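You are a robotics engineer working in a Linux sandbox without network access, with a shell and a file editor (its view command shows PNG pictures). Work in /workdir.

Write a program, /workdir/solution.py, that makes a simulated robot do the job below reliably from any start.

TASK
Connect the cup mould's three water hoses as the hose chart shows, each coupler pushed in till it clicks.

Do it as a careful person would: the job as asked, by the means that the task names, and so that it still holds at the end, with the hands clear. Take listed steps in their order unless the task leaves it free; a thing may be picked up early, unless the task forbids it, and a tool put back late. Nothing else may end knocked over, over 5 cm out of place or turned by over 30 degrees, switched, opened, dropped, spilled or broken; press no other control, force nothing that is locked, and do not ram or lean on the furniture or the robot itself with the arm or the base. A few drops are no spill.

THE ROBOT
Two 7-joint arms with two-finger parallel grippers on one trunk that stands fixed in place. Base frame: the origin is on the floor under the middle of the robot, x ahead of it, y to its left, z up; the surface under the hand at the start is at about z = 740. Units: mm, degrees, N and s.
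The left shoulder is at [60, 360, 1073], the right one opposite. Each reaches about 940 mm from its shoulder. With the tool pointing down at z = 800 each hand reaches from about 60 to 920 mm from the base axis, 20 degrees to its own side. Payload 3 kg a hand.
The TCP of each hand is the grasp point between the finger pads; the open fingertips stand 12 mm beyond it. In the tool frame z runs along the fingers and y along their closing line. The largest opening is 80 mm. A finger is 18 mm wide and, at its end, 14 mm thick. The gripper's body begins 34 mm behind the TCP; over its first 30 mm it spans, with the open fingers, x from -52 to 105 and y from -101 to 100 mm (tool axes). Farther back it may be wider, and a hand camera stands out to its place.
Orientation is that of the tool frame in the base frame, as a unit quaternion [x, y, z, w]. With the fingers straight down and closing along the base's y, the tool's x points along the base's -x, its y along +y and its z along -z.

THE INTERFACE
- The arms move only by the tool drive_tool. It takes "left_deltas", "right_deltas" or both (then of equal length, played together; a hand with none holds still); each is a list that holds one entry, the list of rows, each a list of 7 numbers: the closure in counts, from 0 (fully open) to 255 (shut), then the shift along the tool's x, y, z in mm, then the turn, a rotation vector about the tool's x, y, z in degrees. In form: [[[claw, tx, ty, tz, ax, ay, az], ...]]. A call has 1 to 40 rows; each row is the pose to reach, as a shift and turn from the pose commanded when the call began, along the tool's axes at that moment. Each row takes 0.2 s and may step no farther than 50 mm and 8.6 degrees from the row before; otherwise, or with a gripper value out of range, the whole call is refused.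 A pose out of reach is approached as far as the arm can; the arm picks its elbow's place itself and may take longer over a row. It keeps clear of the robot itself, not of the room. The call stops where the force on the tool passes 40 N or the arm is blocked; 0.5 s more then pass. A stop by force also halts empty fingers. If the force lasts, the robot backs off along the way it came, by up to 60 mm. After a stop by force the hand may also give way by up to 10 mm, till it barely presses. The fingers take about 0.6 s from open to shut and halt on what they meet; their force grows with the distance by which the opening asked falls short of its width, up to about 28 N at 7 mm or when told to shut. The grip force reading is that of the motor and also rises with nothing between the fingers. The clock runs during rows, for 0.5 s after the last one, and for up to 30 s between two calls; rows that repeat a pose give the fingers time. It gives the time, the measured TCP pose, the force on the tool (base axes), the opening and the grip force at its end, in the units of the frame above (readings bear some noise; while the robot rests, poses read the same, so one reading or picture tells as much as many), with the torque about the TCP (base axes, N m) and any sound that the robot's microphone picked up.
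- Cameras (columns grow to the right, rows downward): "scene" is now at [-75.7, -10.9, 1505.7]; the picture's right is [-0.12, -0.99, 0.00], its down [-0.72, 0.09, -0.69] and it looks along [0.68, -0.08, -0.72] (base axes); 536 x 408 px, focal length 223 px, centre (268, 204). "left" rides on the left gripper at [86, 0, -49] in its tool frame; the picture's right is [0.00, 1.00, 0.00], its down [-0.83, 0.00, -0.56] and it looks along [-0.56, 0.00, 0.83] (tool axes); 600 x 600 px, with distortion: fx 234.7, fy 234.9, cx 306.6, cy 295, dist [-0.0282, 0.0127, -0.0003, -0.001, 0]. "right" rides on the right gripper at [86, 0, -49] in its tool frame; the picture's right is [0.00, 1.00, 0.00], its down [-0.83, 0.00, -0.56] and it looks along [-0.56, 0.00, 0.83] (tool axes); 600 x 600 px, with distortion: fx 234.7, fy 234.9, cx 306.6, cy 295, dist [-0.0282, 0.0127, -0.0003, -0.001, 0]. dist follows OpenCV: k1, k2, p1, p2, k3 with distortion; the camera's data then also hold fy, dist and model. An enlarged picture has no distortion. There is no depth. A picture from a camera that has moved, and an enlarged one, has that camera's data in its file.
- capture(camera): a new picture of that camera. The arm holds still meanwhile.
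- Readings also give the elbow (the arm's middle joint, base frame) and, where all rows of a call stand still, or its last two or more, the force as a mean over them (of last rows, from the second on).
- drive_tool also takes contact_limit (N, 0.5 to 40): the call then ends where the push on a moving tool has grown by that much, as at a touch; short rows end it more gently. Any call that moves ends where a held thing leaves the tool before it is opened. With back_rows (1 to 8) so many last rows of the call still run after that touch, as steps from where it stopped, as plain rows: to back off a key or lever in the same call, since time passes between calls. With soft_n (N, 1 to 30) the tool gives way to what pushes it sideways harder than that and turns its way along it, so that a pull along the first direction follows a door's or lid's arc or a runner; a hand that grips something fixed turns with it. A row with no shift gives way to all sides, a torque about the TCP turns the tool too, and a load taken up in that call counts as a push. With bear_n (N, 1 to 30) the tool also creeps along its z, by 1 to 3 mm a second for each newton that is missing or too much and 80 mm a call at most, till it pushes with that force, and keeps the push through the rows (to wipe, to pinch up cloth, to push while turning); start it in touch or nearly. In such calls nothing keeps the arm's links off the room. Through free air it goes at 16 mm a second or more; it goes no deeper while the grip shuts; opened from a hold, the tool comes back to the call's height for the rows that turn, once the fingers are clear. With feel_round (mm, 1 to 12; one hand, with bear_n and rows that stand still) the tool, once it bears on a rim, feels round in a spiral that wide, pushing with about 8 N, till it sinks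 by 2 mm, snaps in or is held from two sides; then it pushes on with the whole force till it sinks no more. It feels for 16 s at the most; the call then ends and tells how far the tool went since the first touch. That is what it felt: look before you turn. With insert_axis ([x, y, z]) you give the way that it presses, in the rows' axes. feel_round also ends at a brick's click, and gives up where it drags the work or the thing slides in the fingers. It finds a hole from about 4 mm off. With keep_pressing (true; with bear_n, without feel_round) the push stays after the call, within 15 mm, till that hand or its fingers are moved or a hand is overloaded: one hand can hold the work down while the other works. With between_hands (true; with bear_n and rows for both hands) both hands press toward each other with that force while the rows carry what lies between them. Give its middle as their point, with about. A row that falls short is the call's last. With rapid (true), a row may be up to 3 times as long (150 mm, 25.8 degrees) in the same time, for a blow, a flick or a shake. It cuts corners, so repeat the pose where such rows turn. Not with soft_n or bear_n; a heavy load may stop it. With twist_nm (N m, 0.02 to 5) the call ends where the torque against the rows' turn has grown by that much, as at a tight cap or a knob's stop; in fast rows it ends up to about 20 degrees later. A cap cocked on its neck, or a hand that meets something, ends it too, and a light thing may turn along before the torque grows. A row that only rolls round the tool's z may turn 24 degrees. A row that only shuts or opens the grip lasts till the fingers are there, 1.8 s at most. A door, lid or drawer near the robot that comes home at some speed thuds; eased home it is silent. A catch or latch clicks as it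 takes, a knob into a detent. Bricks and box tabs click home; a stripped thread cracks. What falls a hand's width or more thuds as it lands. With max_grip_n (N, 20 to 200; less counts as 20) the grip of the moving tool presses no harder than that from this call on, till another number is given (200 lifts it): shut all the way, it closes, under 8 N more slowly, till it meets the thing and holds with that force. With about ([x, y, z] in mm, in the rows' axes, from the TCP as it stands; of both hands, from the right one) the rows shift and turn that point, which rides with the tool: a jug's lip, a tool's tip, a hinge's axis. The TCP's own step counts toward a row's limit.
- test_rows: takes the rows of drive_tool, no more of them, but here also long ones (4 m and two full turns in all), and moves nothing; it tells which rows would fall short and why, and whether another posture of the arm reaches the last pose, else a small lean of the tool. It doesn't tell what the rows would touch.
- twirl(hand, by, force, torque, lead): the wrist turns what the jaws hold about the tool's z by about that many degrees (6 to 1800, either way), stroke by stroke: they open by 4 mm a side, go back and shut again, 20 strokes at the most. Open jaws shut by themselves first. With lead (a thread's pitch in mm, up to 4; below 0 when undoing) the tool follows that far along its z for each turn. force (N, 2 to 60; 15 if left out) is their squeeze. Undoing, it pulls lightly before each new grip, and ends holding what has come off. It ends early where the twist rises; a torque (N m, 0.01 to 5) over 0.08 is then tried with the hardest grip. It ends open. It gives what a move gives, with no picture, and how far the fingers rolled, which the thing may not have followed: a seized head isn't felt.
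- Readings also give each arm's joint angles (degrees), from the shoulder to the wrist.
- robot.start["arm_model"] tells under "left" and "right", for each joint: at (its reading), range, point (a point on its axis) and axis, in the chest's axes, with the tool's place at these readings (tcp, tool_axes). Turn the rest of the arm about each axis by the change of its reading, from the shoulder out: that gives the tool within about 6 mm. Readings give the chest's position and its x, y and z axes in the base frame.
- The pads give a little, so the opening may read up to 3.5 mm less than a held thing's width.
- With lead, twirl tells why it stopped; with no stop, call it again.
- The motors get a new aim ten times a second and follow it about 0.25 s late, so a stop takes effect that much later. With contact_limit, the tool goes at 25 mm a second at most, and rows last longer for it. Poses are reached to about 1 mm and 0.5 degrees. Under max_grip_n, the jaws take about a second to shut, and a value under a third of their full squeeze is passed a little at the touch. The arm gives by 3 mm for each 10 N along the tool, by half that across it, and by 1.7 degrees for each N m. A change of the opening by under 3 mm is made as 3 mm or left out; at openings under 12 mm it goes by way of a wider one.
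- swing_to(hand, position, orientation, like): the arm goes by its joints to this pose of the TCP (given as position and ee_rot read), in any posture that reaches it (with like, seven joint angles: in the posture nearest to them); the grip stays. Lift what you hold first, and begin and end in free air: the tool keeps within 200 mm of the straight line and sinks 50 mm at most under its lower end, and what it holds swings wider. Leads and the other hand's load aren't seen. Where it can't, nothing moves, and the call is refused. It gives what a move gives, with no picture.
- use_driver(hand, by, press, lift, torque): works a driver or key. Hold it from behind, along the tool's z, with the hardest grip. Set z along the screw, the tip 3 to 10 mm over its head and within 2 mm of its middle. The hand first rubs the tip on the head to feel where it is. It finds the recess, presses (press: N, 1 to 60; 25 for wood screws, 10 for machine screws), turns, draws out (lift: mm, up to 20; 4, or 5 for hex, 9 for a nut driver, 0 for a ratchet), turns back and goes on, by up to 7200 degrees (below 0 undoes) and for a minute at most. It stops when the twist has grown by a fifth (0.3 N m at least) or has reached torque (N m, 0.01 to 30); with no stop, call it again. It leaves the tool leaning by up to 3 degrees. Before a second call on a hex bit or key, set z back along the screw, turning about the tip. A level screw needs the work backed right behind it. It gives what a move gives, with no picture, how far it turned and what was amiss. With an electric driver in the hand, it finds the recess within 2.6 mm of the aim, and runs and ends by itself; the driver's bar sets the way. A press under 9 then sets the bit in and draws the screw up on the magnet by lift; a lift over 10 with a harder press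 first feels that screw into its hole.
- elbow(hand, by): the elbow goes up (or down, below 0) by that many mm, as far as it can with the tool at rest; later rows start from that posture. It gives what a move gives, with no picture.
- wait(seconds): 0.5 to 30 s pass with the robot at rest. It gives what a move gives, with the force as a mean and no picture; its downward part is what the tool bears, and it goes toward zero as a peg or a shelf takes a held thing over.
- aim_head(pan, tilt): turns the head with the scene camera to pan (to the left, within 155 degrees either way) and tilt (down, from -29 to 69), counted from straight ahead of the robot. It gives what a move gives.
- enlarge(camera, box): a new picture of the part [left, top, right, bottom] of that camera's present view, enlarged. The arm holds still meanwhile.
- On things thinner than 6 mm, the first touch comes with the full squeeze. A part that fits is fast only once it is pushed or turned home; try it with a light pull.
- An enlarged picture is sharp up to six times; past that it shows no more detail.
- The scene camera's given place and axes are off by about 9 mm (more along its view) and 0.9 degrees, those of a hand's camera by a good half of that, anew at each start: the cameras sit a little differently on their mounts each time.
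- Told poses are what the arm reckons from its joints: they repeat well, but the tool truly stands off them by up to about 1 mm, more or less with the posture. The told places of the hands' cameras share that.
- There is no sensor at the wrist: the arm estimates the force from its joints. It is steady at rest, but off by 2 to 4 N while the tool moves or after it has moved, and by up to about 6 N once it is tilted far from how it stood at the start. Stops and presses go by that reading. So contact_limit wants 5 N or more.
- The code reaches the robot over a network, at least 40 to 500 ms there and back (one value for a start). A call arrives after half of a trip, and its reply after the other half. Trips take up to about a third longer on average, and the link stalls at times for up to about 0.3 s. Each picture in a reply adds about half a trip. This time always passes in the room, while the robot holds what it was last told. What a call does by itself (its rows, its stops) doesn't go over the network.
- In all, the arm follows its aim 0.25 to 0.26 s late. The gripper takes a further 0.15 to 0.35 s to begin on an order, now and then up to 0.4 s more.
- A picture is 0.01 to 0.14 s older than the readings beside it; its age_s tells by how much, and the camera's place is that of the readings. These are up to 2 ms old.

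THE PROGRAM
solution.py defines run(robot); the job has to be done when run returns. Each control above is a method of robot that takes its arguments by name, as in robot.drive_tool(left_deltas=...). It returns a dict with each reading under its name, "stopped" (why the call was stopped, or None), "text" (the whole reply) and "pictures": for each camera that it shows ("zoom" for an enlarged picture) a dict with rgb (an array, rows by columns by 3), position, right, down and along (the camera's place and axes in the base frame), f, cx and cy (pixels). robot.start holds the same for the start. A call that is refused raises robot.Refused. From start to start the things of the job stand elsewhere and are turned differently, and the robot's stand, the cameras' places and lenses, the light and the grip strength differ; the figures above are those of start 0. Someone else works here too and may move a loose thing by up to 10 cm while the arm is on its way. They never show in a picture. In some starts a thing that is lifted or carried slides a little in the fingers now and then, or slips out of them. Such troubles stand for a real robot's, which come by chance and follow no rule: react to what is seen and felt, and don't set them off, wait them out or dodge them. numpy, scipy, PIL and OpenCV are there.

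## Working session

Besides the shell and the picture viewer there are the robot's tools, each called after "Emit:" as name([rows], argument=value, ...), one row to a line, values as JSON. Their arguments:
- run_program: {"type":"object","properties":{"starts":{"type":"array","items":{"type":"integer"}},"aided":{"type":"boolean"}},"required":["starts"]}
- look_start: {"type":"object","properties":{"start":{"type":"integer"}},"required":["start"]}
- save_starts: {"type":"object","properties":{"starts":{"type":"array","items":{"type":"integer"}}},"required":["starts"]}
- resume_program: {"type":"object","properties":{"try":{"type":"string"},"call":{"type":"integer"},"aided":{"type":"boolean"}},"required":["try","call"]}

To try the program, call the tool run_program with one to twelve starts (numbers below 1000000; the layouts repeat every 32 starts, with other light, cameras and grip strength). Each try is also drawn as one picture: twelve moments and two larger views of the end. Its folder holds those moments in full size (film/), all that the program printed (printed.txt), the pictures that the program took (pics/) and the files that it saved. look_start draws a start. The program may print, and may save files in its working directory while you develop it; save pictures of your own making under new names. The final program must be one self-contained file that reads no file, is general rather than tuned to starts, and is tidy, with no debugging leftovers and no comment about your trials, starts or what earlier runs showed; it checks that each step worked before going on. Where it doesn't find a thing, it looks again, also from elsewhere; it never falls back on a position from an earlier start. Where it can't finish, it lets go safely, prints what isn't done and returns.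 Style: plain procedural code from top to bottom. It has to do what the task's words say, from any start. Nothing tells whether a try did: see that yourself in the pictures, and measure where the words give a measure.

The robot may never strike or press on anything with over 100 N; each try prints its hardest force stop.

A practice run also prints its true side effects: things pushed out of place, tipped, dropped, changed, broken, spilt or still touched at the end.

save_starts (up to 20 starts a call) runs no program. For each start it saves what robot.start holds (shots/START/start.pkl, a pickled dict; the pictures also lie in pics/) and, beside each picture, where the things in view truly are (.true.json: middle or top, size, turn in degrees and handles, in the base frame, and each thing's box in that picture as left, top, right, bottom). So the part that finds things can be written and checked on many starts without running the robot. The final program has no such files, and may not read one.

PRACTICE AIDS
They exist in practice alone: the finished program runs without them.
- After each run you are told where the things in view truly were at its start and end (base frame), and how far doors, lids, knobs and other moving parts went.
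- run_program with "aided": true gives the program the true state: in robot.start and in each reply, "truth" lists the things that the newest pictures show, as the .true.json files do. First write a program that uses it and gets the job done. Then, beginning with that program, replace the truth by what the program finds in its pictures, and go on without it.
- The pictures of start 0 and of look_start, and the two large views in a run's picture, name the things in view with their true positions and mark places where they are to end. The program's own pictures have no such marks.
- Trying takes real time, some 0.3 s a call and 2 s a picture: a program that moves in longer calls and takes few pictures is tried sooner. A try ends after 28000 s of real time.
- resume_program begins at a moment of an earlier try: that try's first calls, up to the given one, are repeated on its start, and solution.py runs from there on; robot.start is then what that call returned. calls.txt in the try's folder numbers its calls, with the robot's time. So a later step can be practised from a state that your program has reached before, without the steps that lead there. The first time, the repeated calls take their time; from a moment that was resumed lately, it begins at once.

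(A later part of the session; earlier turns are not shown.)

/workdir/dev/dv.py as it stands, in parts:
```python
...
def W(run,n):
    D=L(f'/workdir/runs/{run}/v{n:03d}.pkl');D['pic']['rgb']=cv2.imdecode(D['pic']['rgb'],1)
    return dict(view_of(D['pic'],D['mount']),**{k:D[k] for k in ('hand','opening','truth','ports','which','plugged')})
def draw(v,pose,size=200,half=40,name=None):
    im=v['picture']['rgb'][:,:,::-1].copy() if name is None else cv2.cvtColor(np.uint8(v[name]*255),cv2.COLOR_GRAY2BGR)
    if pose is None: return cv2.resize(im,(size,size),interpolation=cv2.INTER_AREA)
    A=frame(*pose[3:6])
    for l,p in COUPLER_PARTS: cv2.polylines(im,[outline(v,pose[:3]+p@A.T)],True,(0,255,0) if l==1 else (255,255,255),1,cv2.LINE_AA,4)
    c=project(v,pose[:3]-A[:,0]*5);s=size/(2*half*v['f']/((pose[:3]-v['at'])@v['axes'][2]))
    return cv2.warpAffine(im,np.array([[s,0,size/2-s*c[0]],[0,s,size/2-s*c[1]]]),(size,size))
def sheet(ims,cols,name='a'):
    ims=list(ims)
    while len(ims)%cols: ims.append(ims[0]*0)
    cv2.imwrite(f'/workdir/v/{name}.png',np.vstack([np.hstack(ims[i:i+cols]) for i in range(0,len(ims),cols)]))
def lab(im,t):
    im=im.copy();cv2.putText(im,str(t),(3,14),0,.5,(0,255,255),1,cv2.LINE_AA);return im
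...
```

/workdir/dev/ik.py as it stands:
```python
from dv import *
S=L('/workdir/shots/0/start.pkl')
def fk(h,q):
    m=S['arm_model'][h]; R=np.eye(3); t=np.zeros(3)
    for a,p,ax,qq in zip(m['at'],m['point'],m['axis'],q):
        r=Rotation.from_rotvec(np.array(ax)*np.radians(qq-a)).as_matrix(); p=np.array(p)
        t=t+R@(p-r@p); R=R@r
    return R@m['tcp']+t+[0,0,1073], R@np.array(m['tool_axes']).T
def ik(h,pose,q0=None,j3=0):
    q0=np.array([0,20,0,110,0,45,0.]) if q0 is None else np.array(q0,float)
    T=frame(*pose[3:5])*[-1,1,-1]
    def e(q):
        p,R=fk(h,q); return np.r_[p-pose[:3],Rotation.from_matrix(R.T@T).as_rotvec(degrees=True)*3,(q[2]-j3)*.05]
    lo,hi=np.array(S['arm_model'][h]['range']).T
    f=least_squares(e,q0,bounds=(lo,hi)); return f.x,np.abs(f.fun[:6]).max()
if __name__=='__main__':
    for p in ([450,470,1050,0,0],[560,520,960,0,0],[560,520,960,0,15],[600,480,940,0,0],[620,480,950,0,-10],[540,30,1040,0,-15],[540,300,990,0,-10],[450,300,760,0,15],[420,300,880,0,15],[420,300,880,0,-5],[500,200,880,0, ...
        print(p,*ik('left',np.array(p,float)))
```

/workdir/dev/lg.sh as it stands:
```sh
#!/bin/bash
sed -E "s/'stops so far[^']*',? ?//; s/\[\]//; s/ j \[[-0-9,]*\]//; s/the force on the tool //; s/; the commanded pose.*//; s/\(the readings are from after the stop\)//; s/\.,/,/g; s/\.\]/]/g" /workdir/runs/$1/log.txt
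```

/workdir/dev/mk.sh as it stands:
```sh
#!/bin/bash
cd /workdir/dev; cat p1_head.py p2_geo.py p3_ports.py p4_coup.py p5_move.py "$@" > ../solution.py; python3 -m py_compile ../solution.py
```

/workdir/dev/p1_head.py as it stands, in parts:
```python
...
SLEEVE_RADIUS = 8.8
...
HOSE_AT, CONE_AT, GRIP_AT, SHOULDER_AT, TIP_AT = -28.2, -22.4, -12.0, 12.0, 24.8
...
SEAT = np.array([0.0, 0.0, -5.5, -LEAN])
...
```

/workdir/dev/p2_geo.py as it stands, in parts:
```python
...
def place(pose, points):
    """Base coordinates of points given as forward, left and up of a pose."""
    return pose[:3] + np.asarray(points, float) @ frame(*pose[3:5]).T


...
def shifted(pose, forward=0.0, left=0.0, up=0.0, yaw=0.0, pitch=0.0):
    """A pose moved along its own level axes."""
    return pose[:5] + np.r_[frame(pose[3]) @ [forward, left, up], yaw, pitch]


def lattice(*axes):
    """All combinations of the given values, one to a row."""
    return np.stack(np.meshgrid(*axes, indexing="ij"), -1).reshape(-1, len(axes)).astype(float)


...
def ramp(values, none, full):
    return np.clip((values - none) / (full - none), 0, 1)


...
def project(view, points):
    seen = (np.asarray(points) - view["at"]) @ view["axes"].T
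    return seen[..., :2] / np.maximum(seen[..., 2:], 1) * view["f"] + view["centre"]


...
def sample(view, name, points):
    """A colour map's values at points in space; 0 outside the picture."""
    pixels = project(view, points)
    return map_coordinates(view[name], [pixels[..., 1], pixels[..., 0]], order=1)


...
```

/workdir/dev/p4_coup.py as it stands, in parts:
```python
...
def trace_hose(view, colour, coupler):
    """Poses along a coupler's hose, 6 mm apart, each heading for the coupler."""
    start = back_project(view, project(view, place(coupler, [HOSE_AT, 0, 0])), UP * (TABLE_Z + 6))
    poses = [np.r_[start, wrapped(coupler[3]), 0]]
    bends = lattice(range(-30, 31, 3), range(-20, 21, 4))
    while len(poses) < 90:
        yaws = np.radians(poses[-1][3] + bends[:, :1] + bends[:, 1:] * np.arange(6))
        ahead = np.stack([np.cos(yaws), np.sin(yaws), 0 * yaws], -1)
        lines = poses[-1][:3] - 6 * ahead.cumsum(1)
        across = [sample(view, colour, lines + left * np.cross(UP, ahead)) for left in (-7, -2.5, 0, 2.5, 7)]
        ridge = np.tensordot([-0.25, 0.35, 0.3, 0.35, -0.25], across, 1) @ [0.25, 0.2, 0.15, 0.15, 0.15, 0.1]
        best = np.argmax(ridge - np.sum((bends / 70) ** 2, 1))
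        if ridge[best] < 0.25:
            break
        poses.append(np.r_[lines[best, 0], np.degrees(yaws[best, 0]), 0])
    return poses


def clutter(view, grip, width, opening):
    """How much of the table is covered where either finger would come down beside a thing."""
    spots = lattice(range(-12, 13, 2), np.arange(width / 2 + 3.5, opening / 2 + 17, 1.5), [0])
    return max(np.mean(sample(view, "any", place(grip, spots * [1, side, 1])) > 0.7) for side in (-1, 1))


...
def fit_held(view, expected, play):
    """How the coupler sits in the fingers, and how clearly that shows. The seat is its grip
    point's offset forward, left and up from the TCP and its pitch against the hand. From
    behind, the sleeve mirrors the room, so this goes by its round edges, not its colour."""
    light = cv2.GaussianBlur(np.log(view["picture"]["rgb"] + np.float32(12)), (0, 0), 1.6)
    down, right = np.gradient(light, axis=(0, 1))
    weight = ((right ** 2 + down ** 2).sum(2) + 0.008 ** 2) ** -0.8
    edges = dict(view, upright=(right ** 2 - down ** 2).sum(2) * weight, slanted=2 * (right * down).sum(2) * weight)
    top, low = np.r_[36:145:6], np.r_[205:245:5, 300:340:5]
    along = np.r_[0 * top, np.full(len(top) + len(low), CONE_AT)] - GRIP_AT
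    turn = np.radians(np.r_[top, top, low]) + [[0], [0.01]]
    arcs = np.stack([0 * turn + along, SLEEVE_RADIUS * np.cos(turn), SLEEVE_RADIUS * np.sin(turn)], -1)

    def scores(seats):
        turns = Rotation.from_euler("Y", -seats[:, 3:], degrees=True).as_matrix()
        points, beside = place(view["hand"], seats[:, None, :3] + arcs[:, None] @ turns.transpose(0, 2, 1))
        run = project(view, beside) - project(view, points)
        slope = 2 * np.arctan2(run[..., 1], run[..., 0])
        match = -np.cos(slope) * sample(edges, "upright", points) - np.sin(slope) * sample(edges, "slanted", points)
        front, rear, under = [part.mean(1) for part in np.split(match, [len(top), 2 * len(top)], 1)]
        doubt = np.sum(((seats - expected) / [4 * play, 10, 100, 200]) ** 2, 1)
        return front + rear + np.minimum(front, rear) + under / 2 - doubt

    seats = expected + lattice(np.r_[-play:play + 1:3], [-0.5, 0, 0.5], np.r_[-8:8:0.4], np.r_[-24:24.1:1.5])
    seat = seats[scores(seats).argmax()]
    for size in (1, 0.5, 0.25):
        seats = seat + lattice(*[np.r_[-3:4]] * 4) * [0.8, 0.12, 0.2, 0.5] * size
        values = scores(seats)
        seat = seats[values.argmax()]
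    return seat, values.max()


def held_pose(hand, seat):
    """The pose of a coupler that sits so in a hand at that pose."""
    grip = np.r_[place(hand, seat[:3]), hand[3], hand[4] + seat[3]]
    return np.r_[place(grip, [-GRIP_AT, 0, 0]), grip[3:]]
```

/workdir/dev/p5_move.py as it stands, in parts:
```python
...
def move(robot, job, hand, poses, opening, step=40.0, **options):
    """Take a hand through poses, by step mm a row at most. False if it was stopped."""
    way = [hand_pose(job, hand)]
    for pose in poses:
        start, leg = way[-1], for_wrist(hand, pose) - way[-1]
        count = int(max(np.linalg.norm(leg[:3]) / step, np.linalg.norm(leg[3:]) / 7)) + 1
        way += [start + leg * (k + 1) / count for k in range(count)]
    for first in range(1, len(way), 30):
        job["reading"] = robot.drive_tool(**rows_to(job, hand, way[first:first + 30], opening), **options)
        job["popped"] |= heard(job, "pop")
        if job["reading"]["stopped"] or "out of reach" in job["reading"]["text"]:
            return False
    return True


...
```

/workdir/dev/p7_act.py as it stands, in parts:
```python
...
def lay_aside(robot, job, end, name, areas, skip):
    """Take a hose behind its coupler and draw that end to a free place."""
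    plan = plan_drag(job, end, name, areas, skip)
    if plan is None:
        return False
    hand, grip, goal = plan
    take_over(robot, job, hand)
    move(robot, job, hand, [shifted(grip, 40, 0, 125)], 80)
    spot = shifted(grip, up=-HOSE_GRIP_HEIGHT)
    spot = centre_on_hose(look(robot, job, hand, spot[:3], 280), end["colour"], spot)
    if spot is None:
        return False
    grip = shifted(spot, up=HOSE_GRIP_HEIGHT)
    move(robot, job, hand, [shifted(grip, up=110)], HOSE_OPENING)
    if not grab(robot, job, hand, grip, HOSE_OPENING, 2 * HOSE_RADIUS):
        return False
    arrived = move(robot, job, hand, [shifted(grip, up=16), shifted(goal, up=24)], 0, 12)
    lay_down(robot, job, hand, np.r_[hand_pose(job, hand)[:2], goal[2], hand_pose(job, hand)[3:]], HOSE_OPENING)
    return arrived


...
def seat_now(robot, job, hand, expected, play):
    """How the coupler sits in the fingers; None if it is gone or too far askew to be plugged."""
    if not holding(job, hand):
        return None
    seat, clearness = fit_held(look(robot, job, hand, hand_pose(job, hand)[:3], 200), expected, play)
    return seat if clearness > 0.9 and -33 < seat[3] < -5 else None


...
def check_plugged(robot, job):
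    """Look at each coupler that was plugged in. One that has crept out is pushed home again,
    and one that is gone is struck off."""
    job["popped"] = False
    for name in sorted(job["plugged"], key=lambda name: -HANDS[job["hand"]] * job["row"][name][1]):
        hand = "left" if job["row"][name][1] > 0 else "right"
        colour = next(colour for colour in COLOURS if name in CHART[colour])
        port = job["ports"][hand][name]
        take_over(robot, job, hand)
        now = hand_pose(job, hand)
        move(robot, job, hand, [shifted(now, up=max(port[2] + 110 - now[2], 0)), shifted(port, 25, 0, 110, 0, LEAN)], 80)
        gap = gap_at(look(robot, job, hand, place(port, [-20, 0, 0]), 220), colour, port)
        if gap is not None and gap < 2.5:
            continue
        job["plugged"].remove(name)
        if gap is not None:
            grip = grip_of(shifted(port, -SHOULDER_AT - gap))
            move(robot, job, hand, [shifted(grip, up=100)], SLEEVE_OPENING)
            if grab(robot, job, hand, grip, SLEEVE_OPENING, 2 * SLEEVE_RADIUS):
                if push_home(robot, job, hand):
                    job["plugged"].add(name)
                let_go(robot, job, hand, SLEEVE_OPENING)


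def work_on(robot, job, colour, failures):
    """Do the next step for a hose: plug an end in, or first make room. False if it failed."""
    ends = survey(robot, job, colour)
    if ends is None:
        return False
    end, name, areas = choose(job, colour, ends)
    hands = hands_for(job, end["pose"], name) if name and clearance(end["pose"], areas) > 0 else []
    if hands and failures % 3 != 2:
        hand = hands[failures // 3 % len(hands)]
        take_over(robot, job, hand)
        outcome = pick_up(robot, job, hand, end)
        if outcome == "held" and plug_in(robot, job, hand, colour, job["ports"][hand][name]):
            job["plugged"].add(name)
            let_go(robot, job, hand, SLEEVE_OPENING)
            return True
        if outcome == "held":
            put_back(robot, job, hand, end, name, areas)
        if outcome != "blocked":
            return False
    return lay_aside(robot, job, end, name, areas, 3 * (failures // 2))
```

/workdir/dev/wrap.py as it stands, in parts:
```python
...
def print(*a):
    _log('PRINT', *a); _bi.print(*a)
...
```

View /workdir/v/a.png

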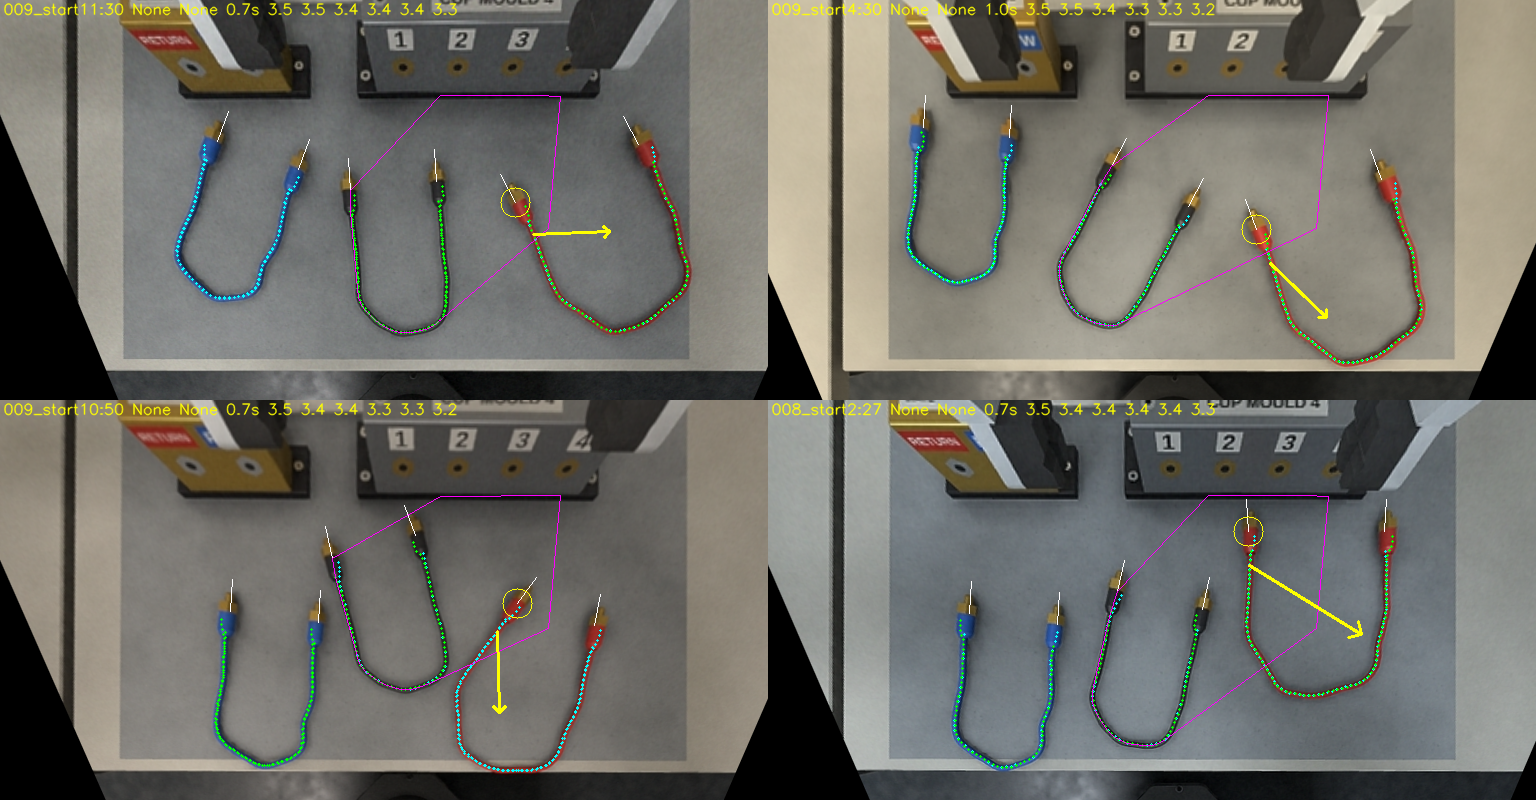

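```bash
cd /workdir/dev && sed -i 's/^    return poses$/    return poses[:max(len(poses) - 5, 1)]/' p4_coup.py && sed -i 's/p5_move.py "\$@"/p5_move.py p6_plan.py p7_act.py "$@"/' mk.sh && ./mk.sh main.py wrap.py
```

```text
(no output)
```

Emit:
run_program(starts=[11,10,4,2], aided=true)

```text
start 11: the program ran to its end; ended at 769 s after 404 calls; force stops 0; side effects: none; picture: runs/011_start11/film.png
truly, at the start (base frame, mm): blue hose middle [544.0, 204.0, 745.0]; blue coupler middle [669.0, 219.0, 749.0], turned -18.0 degrees; blue coupler middle [633.0, 115.0, 749.0], turned -21.0 degrees; black hose middle [499.0, -17.0, 745.0]; black coupler middle [606.0, 50.0, 749.0], turned 6.0 degrees; black coupler middle [617.0, -60.0, 749.0], turned 7.0 degrees; red hose middle [513.0, -292.0, 745.0]; red coupler middle [593.0, -161.0, 749.0], turned 30.0 degrees; red coupler middle [665.0, -315.0, 749.0], turned 11.0 degrees
truly, at the end (base frame, mm): blue hose middle [553.0, 34.0, 759.0]; blue coupler middle [533.0, 202.0, 750.0], turned -9.0 degrees; blue coupler middle [714.0, -20.0, 790.0], turned -71.0 degrees; black hose middle [603.0, -140.0, 776.0]; black coupler middle [715.0, -80.0, 790.0], turned -89.0 degrees; black coupler middle [715.0, -200.0, 790.0], turned -84.0 degrees; red hose middle [518.0, -361.0, 745.0]; red coupler middle [584.0, -261.0, 749.0], turned 12.0 degrees; red coupler middle [661.0, -317.0, 749.0], turned 34.0 degrees; steel dowel middle [646.0, -605.0, 768.0], turned -90.0 degrees; steel dowel middle [590.0, -605.0, 768.0], turned -90.0 degrees; dowel block middle [618.0, -605.0, 751.0], turned -90.0 degrees; finger pad middle [508.0, -616.0, 755.0], turned -90.0 degrees; gripper finger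 middle [508.0, -728.0, 780.0], turned 90.0 degrees; riser block middle [548.0, 770.0, 762.0], turned -90.0 degrees; locating ring middle [703.0, 817.0, 745.0], turned -90.0 degrees
Not connected: blue at FLOW, red at RETURN, red at 3

start 10: the program ran to its end; ended at 877 s after 433 calls; force stops 0; side effects: none; picture: runs/011_start10/film.png
truly, at the start (base frame, mm): blue hose middle [461.0, 155.0, 745.0]; blue coupler middle [579.0, 199.0, 749.0], turned -5.0 degrees; blue coupler middle [568.0, 89.0, 749.0], turned -8.0 degrees; black hose middle [554.0, -13.0, 745.0]; black coupler middle [648.0, 70.0, 749.0], turned 16.0 degrees; black coupler middle [677.0, -36.0, 749.0], turned 18.0 degrees; red hose middle [461.0, -160.0, 745.0]; red coupler middle [594.0, -161.0, 749.0], turned -39.0 degrees; red coupler middle [564.0, -259.0, 749.0], turned -29.0 degrees; steel dowel middle [590.0, -605.0, 768.0], turned -90.0 degrees; steel dowel middle [646.0, -605.0, 768.0], turned -90.0 degrees; dowel block middle [618.0, -605.0, 751.0], turned -90.0 degrees; finger pad middle [508.0, -616.0, 755.0], turned -90.0 degrees
truly, at the end (base frame, mm): blue hose middle [562.0, 34.0, 759.0]; blue coupler middle [578.0, 192.0, 750.0], turned -26.0 degrees; blue coupler middle [714.0, -20.0, 790.0], turned -82.0 degrees; black hose middle [603.0, -140.0, 774.0]; black coupler middle [714.0, -80.0, 790.0], turned -88.0 degrees; black coupler middle [714.0, -200.0, 790.0], turned -77.0 degrees; red hose middle [387.0, -230.0, 743.0]; red coupler middle [492.0, -199.0, 749.0], turned 4.0 degrees; red coupler middle [530.0, -244.0, 749.0], turned -6.0 degrees; steel dowel middle [646.0, -605.0, 768.0], turned -90.0 degrees; steel dowel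 middle [590.0, -605.0, 768.0], turned -90.0 degrees; dowel block middle [618.0, -605.0, 751.0], turned -90.0 degrees; finger pad middle [508.0, -616.0, 755.0], turned -90.0 degrees; gripper finger middle [508.0, -729.0, 780.0], turned 90.0 degrees; riser block middle [548.0, 770.0, 762.0], turned -90.0 degrees; locating ring middle [703.0, 817.0, 745.0], turned -90.0 degrees
Not connected: blue at FLOW, red at RETURN, red at 3

start 4: the program ran to its end; ended at 851 s after 494 calls; force stops 0; side effects: none; picture: runs/011_start4/film.png
truly, at the start (base frame, mm): blue hose middle [565.0, 352.0, 745.0]; blue coupler middle [683.0, 394.0, 749.0], turned -6.0 degrees; blue coupler middle [671.0, 284.0, 749.0], turned -8.0 degrees; black hose middle [511.0, 161.0, 745.0]; black coupler middle [637.0, 159.0, 749.0], turned -27.0 degrees; black coupler middle [587.0, 61.0, 749.0], turned -26.0 degrees; red hose middle [472.0, -152.0, 745.0]; red coupler middle [561.0, -27.0, 749.0], turned 26.0 degrees; red coupler middle [622.0, -186.0, 749.0], turned 7.0 degrees; steel dowel middle [590.0, -505.0, 768.0], turned -90.0 degrees; finger pad middle [508.0, -516.0, 755.0], turned -90.0 degrees; steel dowel middle [646.0, -505.0, 768.0], turned -90.0 degrees; dowel block middle [618.0, -505.0, 751.0], turned -90.0 degrees
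truly, at the end (base frame, mm): blue hose middle [579.0, 148.0, 759.0]; blue coupler middle [629.0, 299.0, 749.0], turned -25.0 degrees; blue coupler middle [714.0, 80.0, 790.0], turned -83.0 degrees; black hose middle [602.0, -41.0, 782.0]; black coupler middle [714.0, 20.0, 790.0], turned -91.0 degrees; black coupler middle [714.0, -100.0, 790.0], turned -80.0 degrees; red hose middle [482.0, -280.0, 745.0]; red coupler middle [493.0, -156.0, 749.0], turned 38.0 degrees; red coupler middle [606.0, -186.0, 749.0], turned 55.0 degrees; steel dowel middle [646.0, -505.0, 768.0], turned -90.0 degrees; steel dowel middle [590.0, -505.0, 768.0], turned -90.0 degrees; dowel block middle [618.0, -505.0, 751.0], turned -90.0 degrees; finger pad middle [508.0, -516.0, 755.0], turned -90.0 degrees; gripper finger middle [508.0, -629.0, 780.0], turned 90.0 degrees; gripper finger middle [508.0, -811.0, 780.0], turned -90.0 degrees; leaflet middle [922.0, -720.0, 873.0], turned -90.0 degrees
Not connected: blue at FLOW, red at RETURN, red at 3

start 2: the program ran to its end; ended at 664 s after 408 calls; force stops 0; side effects: none; picture: runs/011_start2/film.png
truly, at the start (base frame, mm): blue hose middle [508.0, 193.0, 745.0]; blue coupler middle [626.0, 235.0, 749.0], turned -6.0 degrees; blue coupler middle [614.0, 126.0, 749.0], turned -8.0 degrees; black hose middle [535.0, 21.0, 745.0]; black coupler middle [657.0, 51.0, 749.0], turned -12.0 degrees; black coupler middle [634.0, -57.0, 749.0], turned -11.0 degrees; red hose middle [603.0, -202.0, 745.0]; red coupler middle [731.0, -116.0, 749.0], turned 5.0 degrees; red coupler middle [732.0, -287.0, 749.0], turned -14.0 degrees
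truly, at the end (base frame, mm): blue hose middle [594.0, -29.0, 760.0]; blue coupler middle [529.0, 107.0, 750.0], turned -2.0 degrees; blue coupler middle [764.0, -20.0, 790.0], turned -77.0 degrees; black hose middle [653.0, -142.0, 774.0]; black coupler middle [764.0, -80.0, 790.0], turned -88.0 degrees; black coupler middle [764.0, -200.0, 790.0], turned -78.0 degrees; red hose middle [549.0, -367.0, 745.0]; red coupler middle [616.0, -276.0, 749.0], turned 7.0 degrees; red coupler middle [679.0, -303.0, 749.0], turned 46.0 degrees; steel dowel middle [640.0, -605.0, 768.0], turned -90.0 degrees; steel dowel middle [696.0, -605.0, 768.0], turned -90.0 degrees; dowel block middle [668.0, -605.0, 751.0], turned -90.0 degrees; finger pad middle [558.0, -616.0, 755.0], turned -90.0 degrees; gripper finger middle [558.0, -728.0, 780.0], turned 90.0 degrees; riser block middle [598.0, 770.0, 762.0], turned -90.0 degrees; riser block middle [598.0, 845.0, 762.0], turned -90.0 degrees
Not connected: blue at FLOW, red at RETURN, red at 3
```

```bash
cd /workdir/dev; cat > sm.sh <<'E'
#!/bin/bash
# one line per step
/workdir/dev/lg.sh $1 | python3 -c "
import sys,re
o=''
for l in sys.stdin:
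    l=l.strip()
    if l.startswith('> work_on') or l.startswith('> check_pl'): print(o); o='CHECK' if 'check' in l else ''
    elif l.startswith('#'):
        n=l.split()[0]
        if 'passed its' in l: o+=' STOP'+n+'@'+re.search(r'limit at (\d+)',l)[1]
        elif 'stopped' in l and 'changed by' not in l: o+=' LEFT'+n
        if 'out of reach' in l: o+=' REACH'+n
        if 'heard' in l: o+=' '+re.search(r'heard: ([^\x27]*)',l)[1]+n
    elif l.startswith('< survey'): o+='v%d'%(int(n[1:])+1)+(' NONE' if 'None' in l else '')
    elif l.startswith('= choose'): o+=' '+' '.join(l.split('-> (')[1].split()[:2])
    elif l.startswith('= plan_drag'): o+=' drag'+re.sub(r'\.\d','',l.split('->')[1])
    elif l.startswith('= fit_held'): o+=' '+re.sub(r'\) err.*tilt ','/',l.split('-> (')[1]).replace(' ','')
    elif l.startswith('= gap_at'): o+=l.split('->')[1]
    elif l.startswith('= centre_on') and 'None' in l: o+=' nohose'
    elif l.startswith('< pick_up'): o+=l.split('->')[1]
    elif l.startswith('<') and 'False' in l: o+=' !'+l.split()[1]
    elif l.startswith(('PRINT','END')): o+=' '+l
print(o)
"
E
chmod +x sm.sh; ./sm.sh 011_start11; ./sm.sh 011_start10 | head -9
```

```text
v30 red[595,-159,28]/75/196 None drag (right [554,-180,753,19,0] [543,-275,753,19,0])
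v43 black[620,-58,4]/63/-185 4 blocked drag (right [576,-64,753,7,0] [554,-110,753,7,0])
v60 black[602,-108,-4]/63/-175 4 held [0.2,-0.2,-6,-14.9]1.56/90 [-0.4,-0.5,-6.6,-14.9]1.39/90 snap#75
v80 black[591,5,60]/85/150 2 blocked drag (right [567,-33,753,51,0] [595,-59,753,36,0])
v97 black[635,-34,36]/85/165 2 blocked drag (right [599,-60,753,33,0] [592,-10,753,33,0])
v114 black[624,15,52]/85/151 2 blocked drag (right [596,-18,753,46,0] [550,-44,753,39,0])
v131 black[577,-13,60]/85/150 2 blocked drag (right [553,-51,753,54,0] [505,-75,753,39,0])
v148 black[511,-30,84]/85/165 2 held [-0.2,0.1,-4.3,-25.2]1.44/91 [2.2,0.1,-7.6,-14.6]1.63/101 snap#163
v168 blue[636,112,-20]/63/-200 1 held [-0.6,-0.4,-4.5,-15]1.57/90 [-1.6,-0.2,-4.9,-15.1]1.50/90 snap#185
v190 blue[634,166,44]/70/161 FLOW blocked drag (left [601,137,753,39,0] [580,182,753,39,0])
v207 blue[607,213,60]/70/162 FLOW blocked drag (left [585,175,753,57,0] [522,135,753,42,0])
v224 blue[538,174,68]/69/173 FLOW blocked drag (left [522,133,753,71,0] [477,103,753,48,0])
v241 blue[478,152,92]/69/170 FLOW drag (left [479,107,753,269,0] [490,134,753,222,0])
v254 blue[503,178,84]/69/171 FLOW drag (left [498,134,753,262,0] [461,104,753,223,0])
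v267 blue[462,148,92]/69/197 FLOW drag (left [464,103,753,275,0] [476,73,753,228,0])
v280 blue[479,122,84]/69/198 FLOW drag (left [476,77,753,270,0] [492,132,753,231,0])
v293 blue[499,174,84]/69/171 FLOW drag (left [494,130,753,261,0] [461,90,753,222,0])
v306 blue[462,138,92]/69/164 FLOW drag (left [464,93,753,275,0] [476,58,753,228,0])
v319 blue[481,110,84]/69/198 FLOW drag (left [477,64,753,267,0] [461,28,753,228,0]) thud#329
v332 blue[571,143,60]/70/195 FLOW blocked drag (left [548,104,753,57,0] [506,75,753,42,0])
v349 blue[522,130,68]/70/200 FLOW blocked drag (left [508,87,753,256,0] [463,57,753,233,0])
v366 blue[460,104,92]/69/197 FLOW drag (left [462,58,753,275,0] [476,88,753,228,0])
v379 blue[479,134,84]/69/165 FLOW drag (left [476,89,753,270,0] [492,132,753,231,0])
v392 blue[501,176,84]/69/171 FLOW drag (left [495,132,753,261,0] [520,165,753,222,0]) PRINT Not connected: blue at FLOW, red at RETURN, red at 3 END calls 404

v50 red[595,-162,-36]/77/177 None drag (right [559,-137,753,-36,0] [456,-138,753,-36,0])
v63 red[506,-131,-12]/74/180 None drag (right [461,-121,753,-18,0] [447,-184,753,-18,0])
v76 black[678,-33,12]/63/-168 4 blocked drag (right [637,-46,753,16,0] [586,-41,753,16,0]) thud#84
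v91 black[632,-35,12]/63/-186 4 blocked drag (right [589,-43,753,6,0] [539,-37,753,6,0])
v108 black[590,-42,-4]/62/-190 4 held [-0.4,-0.1,-5.9,-15.2]1.59/90 [-0.2,-0.3,-5.6,-14.8]1.47/91 snap#123
v128 black[600,1,52]/73/130 2 blocked drag (right [573,-34,753,49,0] [520,-45,753,42,0])
v145 black[544,-2,68]/85/188 2 held [-0.4,0.3,-6,-13.5]1.60/92 [0,0.1,-6.3,-13.5]1.30/91 snap#160
v165 blue[570,88,-4]/63/-181 1 held [0.8,-0.3,-6.9,-15.2]1.62/90 [-0.6,0.1,-6.8,-15.5]1.47/90 snap#182
```

```bash
cd /workdir/dev; cat > t8.py <<'E'
from dv import *
ims=[]
for run in sys.argv[1:]:
    for a,b,c,p,m in re.findall(r'fit_coupler \(view(\d+) view(\d+)\) (\w+) .*-> \((\[.*?\]) (\S+)\)',open(f'/workdir/runs/{run}/log.txt').read())[:8]:
        v=W(run,int(a)); p=np.array(eval(p)); g=shifted(p,GRIP_AT-1.5)
        for name in (None,'any'):
            im=draw(v,p,190,50,name); ims.append(lab(im,f'{a} {clutter(v,g,17.6,28):.2f}'))
sheet(ims,8)
E
python3 t8.py 011_start11 011_start10; ./lg.sh 011_start10 | awk '/^#78 /,/^#88 /' | cut -c1-170;./lg.sh 011_start11 | awk '/^#325 /,/^#330 /' | cut -c1-170
```

```text
(no output)
```

View /workdir/v/a.png

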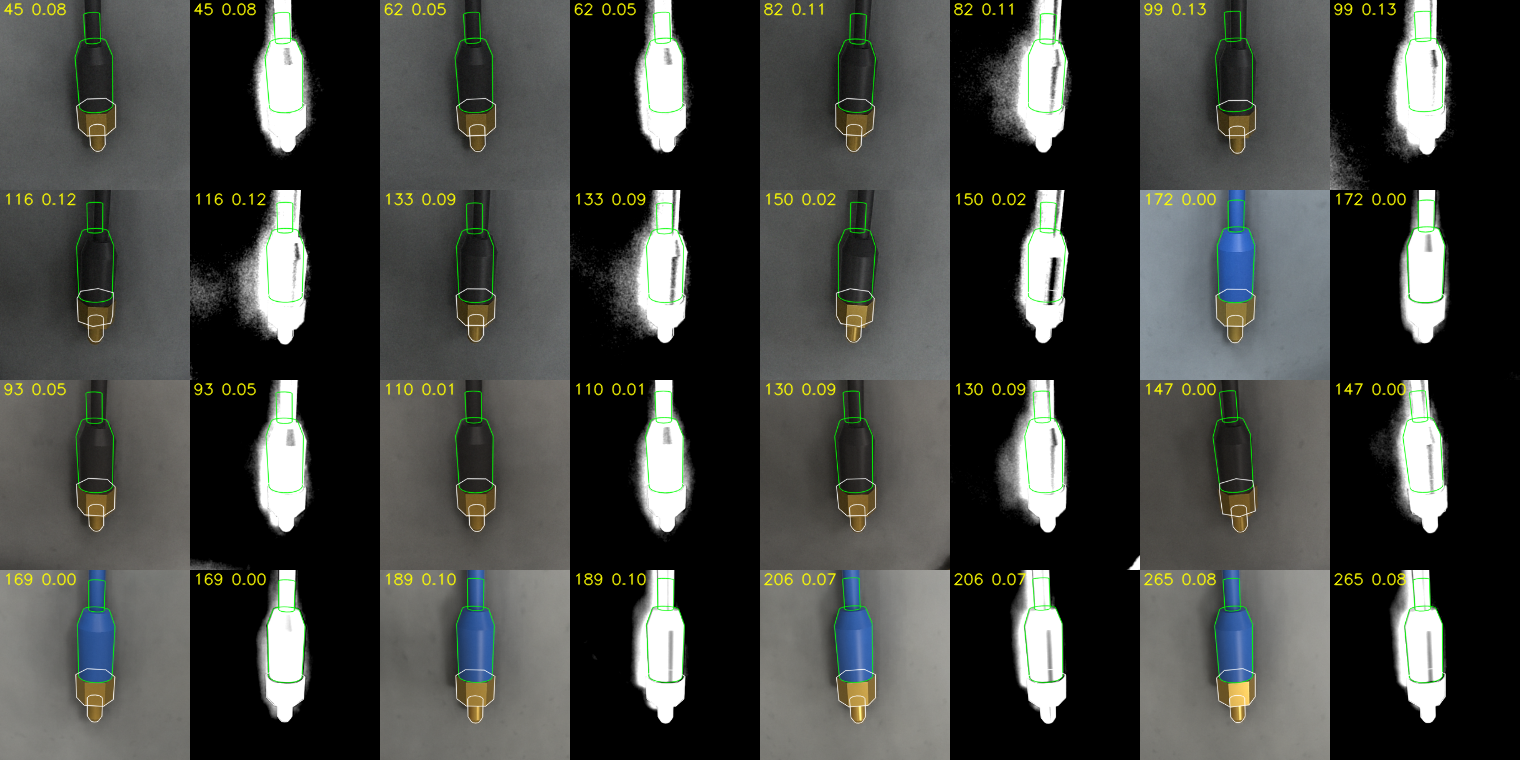

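```bash
cd /workdir/dev; cat > calls.sh <<'E'
#!/bin/bash
/workdir/dev/lg.sh $1 | sed 's/^ *//' | awk -v a=$2 -v b=$3 '/^#/{n=substr($1,2)+0} n>=a&&n<=b' | cut -c1-${4:-170}
E
chmod +x calls.sh; ./calls.sh 011_start10 80 87; ./calls.sh 011_start11 326 330; grep -E "#(152|212|209|229) " ../runs/011_start11/log.txt | cut -c1-150; grep -E "#(23[3789]) " ../runs/009_start11/log.txt | cut -c1-150; python3 - <<'E'
from ik import *
for yaw in (-73,-90,-105,-120):
  for j3 in (-40,-20,0,20,40):
    print(yaw,j3,*ik('right',np.array([508,-86,755,yaw,15.]),[30,35,j3,120,0,30,100],j3))
E
```

```text
#81 t=143.7 r n=2 c=185 [637.2,-47.3,863.1,12.5,-0.4] F [-0.3,1.4,0.1] op 22.4  
#82 t=145.6 r n=5 c=185 [637.8,-46.5,777.5,12,0.1] F [0.6,-0.5,-0.1] op 22.4  
#83 t=148.2 r n=8 c=185 [637.3,-47.2,753.3,12.4,0.2] F [0.1,0,0.3] op 22.4 {'contact_limit': 8} 
#84 t=149.9 r n=2 c=255 [637.8,-47.3,753.6,12.9,0.2] F [-2.5,-2.3,0.9] op 6.6  ['heard: thud']
#85 t=152.3 r n=7 c=255 [585.3,-41.5,777.8,16.4,-0.3] F [0.2,0.4,0.9] op 6.6  
#86 t=154.4 r n=6 c=255 [586,-42,755.5,16.3,-0.3] F [0.2,0.7,0.9] op 6.6 {'contact_limit': 8} 
#87 t=156.1 r n=2 c=172 [586,-41.9,755.7,16.3,-0.3] F [0.5,0.8,1.3] op 26.6  
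#326 t=611.1 l n=8 c=255 [461.2,28.3,777.3,-132.1,-0.1] F [2.9,1.2,-1.8] op 6.5  
#327 t=613.1 l n=6 c=255 [461.2,28.2,756.2,-132,-0] F [2.5,1.1,0.7] op 6.5 {'contact_limit': 8} 
#328 t=614.8 l n=2 c=172 [461.2,28.2,756.1,-132.5,-0] F [2,1.2,0.2] op 25.7  
#329 t=616.7 l n=5 c=172 [461.1,28.3,835.6,-132.4,-0.1] F [2,0.7,-3.2] op 25.4  ['heard: thud']
< lay_aside -> True 
< work_on -> True 
> work_on   blue 0
> survey   blue
#330 t=618.6 l n=3 c=0 [460.6,28.3,930,-132,-0.1] F [1.7,-0.6,-1.8] op 79.7  
    #212 t=384.9 l n=3 c=0 [606.5,208.9,878.4,57.1,0.4] F [1.6,-1.1,-2.1] op 80.0 j [10,19,6,124,-4,36,75]  
    #229 t=413.7 l n=3 c=0 [535.1,170.7,879.1,70.6,0.1] F [-0.3,-0.8,-1.5] op 80.0 j [13,12,8,135,-4,32,95]  
#233 t=339.8 r n=11 c=0 [520.2,-129.7,867.2,-76.1,-5.2] F [2.1,2.3,1.2] op 80.0 j [22,14,4,135,8,30,95]  
#237 t=343.9 r n=1 c=159 [507.,-85.7,776.4,-72.9,15.] F [0.3,-1.3,0.9] op 30.7 j [62,33,-26,127,0,28,112]  
#238 t=346.0 r n=6 c=159 [508.2,-86.3,756.,-73.2,15.4] F [1.1,-1.7,3.9] op 30.4 j [69,38,-32,126,11,26,105] {'contact_limit': 8} 
#239 t=347.6 r n=2 c=255 [508.9,-85.4,755.6,-73.1,15.1] F [1.,-1.1,4.2] op 16.7 j [68,38,-31,126,12,26,104]  
-73 -40 [ 78.7  43.5 -40.  125.3  27.7  29.3  93.2] 6.821210263296962e-13
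-73 -20 [ 55.2  34.6 -20.  126.4  -6.3  26.2 116.8] 2.2737367544323206e-13
-73 0 [ 52.5  34.1 -17.7 126.3  -9.5  26.4 119. ] 0.02624475042990783
-73 20 [ 52.5  34.1 -17.7 126.3  -9.5  26.4 119. ] 0.055863817100375
-73 40 [ 52.4  34.1 -17.6 126.3  -9.6  26.4 119. ] 0.08551019697830209
-90 -40 [ 77.3  44.  -40.  122.5  27.8  35.5 108.9] 5.684341886080801e-13
-90 -20 [ 66.2  38.6 -30.  123.4  12.7  32.6 119. ] 0.01203299501440912
-90 0 [ 66.2  38.6 -30.  123.4  12.7  32.6 119. ] 0.0361147663398427
-90 20 [ 66.2  38.6 -29.9 123.4  12.7  32.6 119. ] 0.060216935509010625
-90 40 [ 66.1  38.6 -29.9 123.4  12.7  32.5 119. ] 0.08433948428506013
-105 -40 [ 78.7  46.3 -42.7 119.9  33.3  41.7 119. ] 0.0028377015658890142
-105 -20 [ 78.7  46.3 -42.7 119.9  33.3  41.7 119. ] 0.02394833604272094
-105 0 [ 78.6  46.3 -42.6 119.9  33.2  41.6 119. ] 0.04507668207631378
-105 20 [ 78.6  46.3 -42.6 119.9  33.2  41.6 119. ] 0.06622276827444412
-105 40 [ 78.6  46.2 -42.6 119.9  33.2  41.6 119. ] 0.08738663293664911
-120 -40 [ 92.2  62.6 -59.4 115.6  57.5  58.9 119. ] 0.025453142653968273
-120 -20 [ 92.2  62.6 -59.3 115.6  57.5  58.8 119. ] 0.05167736154466003
-120 0 [ 92.2  62.6 -59.3 115.6  57.4  58.8 119. ] 0.07787939615979816
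-120 20 [ 92.1  62.5 -59.3 115.6  57.4  58.8 119. ] 0.10405944855963817
-120 40 [ 92.1  62.5 -59.3 115.6  57.4  58.8 119. ] 0.13021762084007296
```

```bash
cd /workdir/dev; cat > t6.py <<'E'
from dv import *
def cases(runs):
    for run in runs:
        for n,e,play,s,m,err,tilt in re.findall(r'= fit_held view(\d+) (\[.*?\]) (\d+) -> \((\[.*?\]) (\S+)\) err (\[.*?\]) tilt (\d+)',open(f'/workdir/runs/{run}/log.txt').read()):
            yield run,int(n),np.array(eval(e)),np.array(eval(s)),float(m),int(tilt)
if __name__=='__main__':
    ims=[]
    for run,n,e,s,m,tilt in cases(sys.argv[1:]):
        v=W(run,n); true=tilt-90-v['hand'][4]
        if abs(true-s[3])>4 and v['opening']>10:
            ims.append(lab(draw(v,np.r_[held_pose(v['hand'],s),0],380,32),f'{run}:{n} {s[3]} true {true:.0f} {m}'))
            ims.append(np.uint8(np.clip(draw(v,None,380)*2.2,0,255)))
    sheet(ims[:8],4)
E
python3 t6.py 011_start11 011_start10 011_start4 011_start2 009_start11
```

```text
(no output)
```

View /workdir/v/a.png

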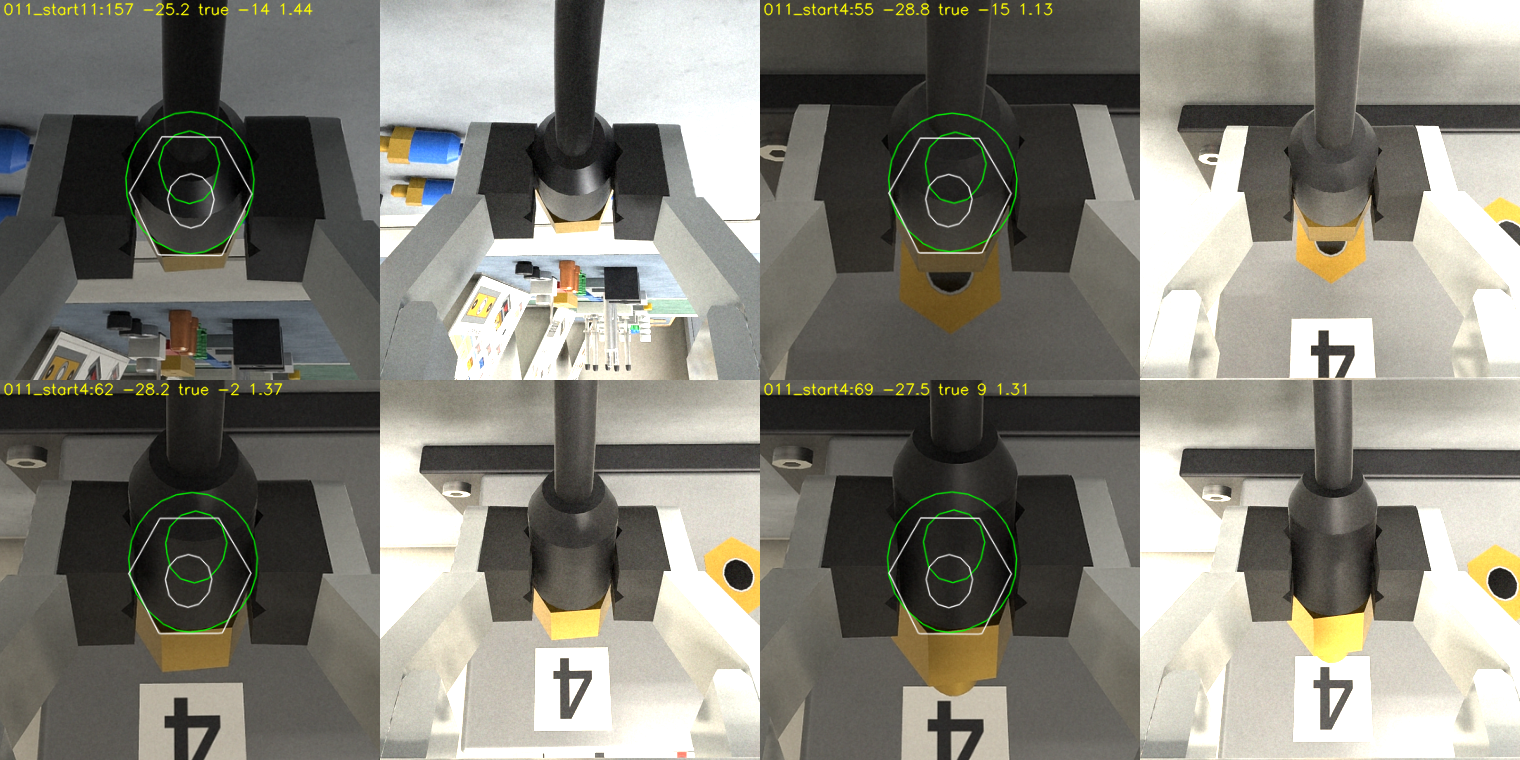

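```bash
cd /workdir/dev; python3 - <<'E'
s=open('p4_coup.py').read()
a=s.index("    top, low = np.r_"); b=s.index("    seat = seats[scores(seats).argmax()]")
s=s[:a]+'''    top, low, around = np.r_[36:145:6], np.r_[205:245:5, 300:340:5], np.r_[-30:211:12]
    rims = ((0, SLEEVE_RADIUS, top), (CONE_AT, SLEEVE_RADIUS, top), (CONE_AT, SLEEVE_RADIUS, low), (HOSE_AT, 6, around))
    along, radius, turn = np.vstack([lattice([at - GRIP_AT], [r], turns) for at, r, turns in rims]).T
    turn = np.radians(turn) + [[0], [0.01]]
    arcs = np.stack([0 * turn + along, radius * np.cos(turn), radius * np.sin(turn)], -1)
    splits = np.cumsum([len(turns) for _, _, turns in rims[:-1]])

    def scores(seats):
        turns = Rotation.from_euler("Y", -seats[:, 3:], degrees=True).as_matrix()
        points, beside = place(view["hand"], seats[:, None, :3] + arcs[:, None] @ turns.transpose(0, 2, 1))
        pixels = project(view, points)
        run = project(view, beside) - pixels
        slope = 2 * np.arctan2(run[..., 1], run[..., 0])
        match = -np.cos(slope) * sample(edges, "upright", points) - np.sin(slope) * sample(edges, "slanted", points)
        front, rear, under, ring = [part.mean(1) for part in np.split(match, splits, 1)]
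        apart = ramp(np.subtract(*np.split(pixels[..., 1], splits, 1)[:2]).mean(1), 4, 12)  # else one edge counts twice
        doubt = np.sum(((seats - expected) / [4 * play, 10, 100, 200]) ** 2, 1)
        return front + apart * (rear + np.minimum(front, rear)) + under * UW + ring * RW - doubt

    seats = expected + lattice(np.r_[-play:play + 1:3], [-0.5, 0, 0.5], np.r_[-8:8:0.4], np.r_[-18:36.1:1.5])
'''+s[b:]
open('p4_coup.py','w').write(s)
E
cat > t9.py <<'E'
import dv
from dv import *
from t6 import cases
from multiprocessing import Pool
def f(c):
    run,n,e,s,m,tilt=c; v=W(run,n); true=tilt-90-v['hand'][4]
    if v['opening']<10: return None
    o=[true]
    for dv.UW,dv.RW in ((.5,0),(.7,.7)):
        t=time.time(); s,m=dv.fit_held(v,SEAT,6); o+=[s[3]-true,m,s[0]]
    return run,n,np.array(o+[time.time()-t])
R=[r for r in Pool(os.cpu_count()).map(f,list(cases(sys.argv[1:]))) if r]
A=np.array([r[2] for r in R]); np.set_printoptions(precision=2); print(len(A),np.percentile(A,[5,50,95],axis=0),sep='\n')
for r in R:
    if np.abs(r[2][[1,4]]).max()>3: print(*r)
E
nproc; time python3 t9.py 011_start11 011_start10 011_start4 011_start2 009_start11 009_start4 009_start10 010_start11
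```

```text
2
115
[[-15.4   -2.71   0.96  -3.46  -1.56   1.15  -3.66   0.62]
 [-14.06  -0.37   1.35  -1.    -0.27   1.56  -1.     0.72]
 [ 17.79   0.22   1.61   1.66   0.32   1.83   1.86   1.06]]
009_start4 139 [-8.78 -4.47  1.24 -6.2  -0.59  1.55 -3.8   0.76]
010_start11 107 [ 41.93 -62.55   0.54   1.2  -62.93   0.55   2.     0.75]
010_start11 118 [ 30.51  -7.14   1.08  -5.4  -52.14   0.82   5.     0.63]
010_start11 129 [ 45.93 -67.56   0.54   1.6  -67.68   0.6    1.2    0.69]
010_start11 140 [ 40.93 -23.56   0.49  -1.8  -26.68   0.52  -4.2    0.74]
010_start11 151 [ 60.35 -42.47   0.29   0.4  -41.85   0.44   1.2    0.7 ]
real	1m37.434s
user	2m27.890s
sys	0m18.766s
```

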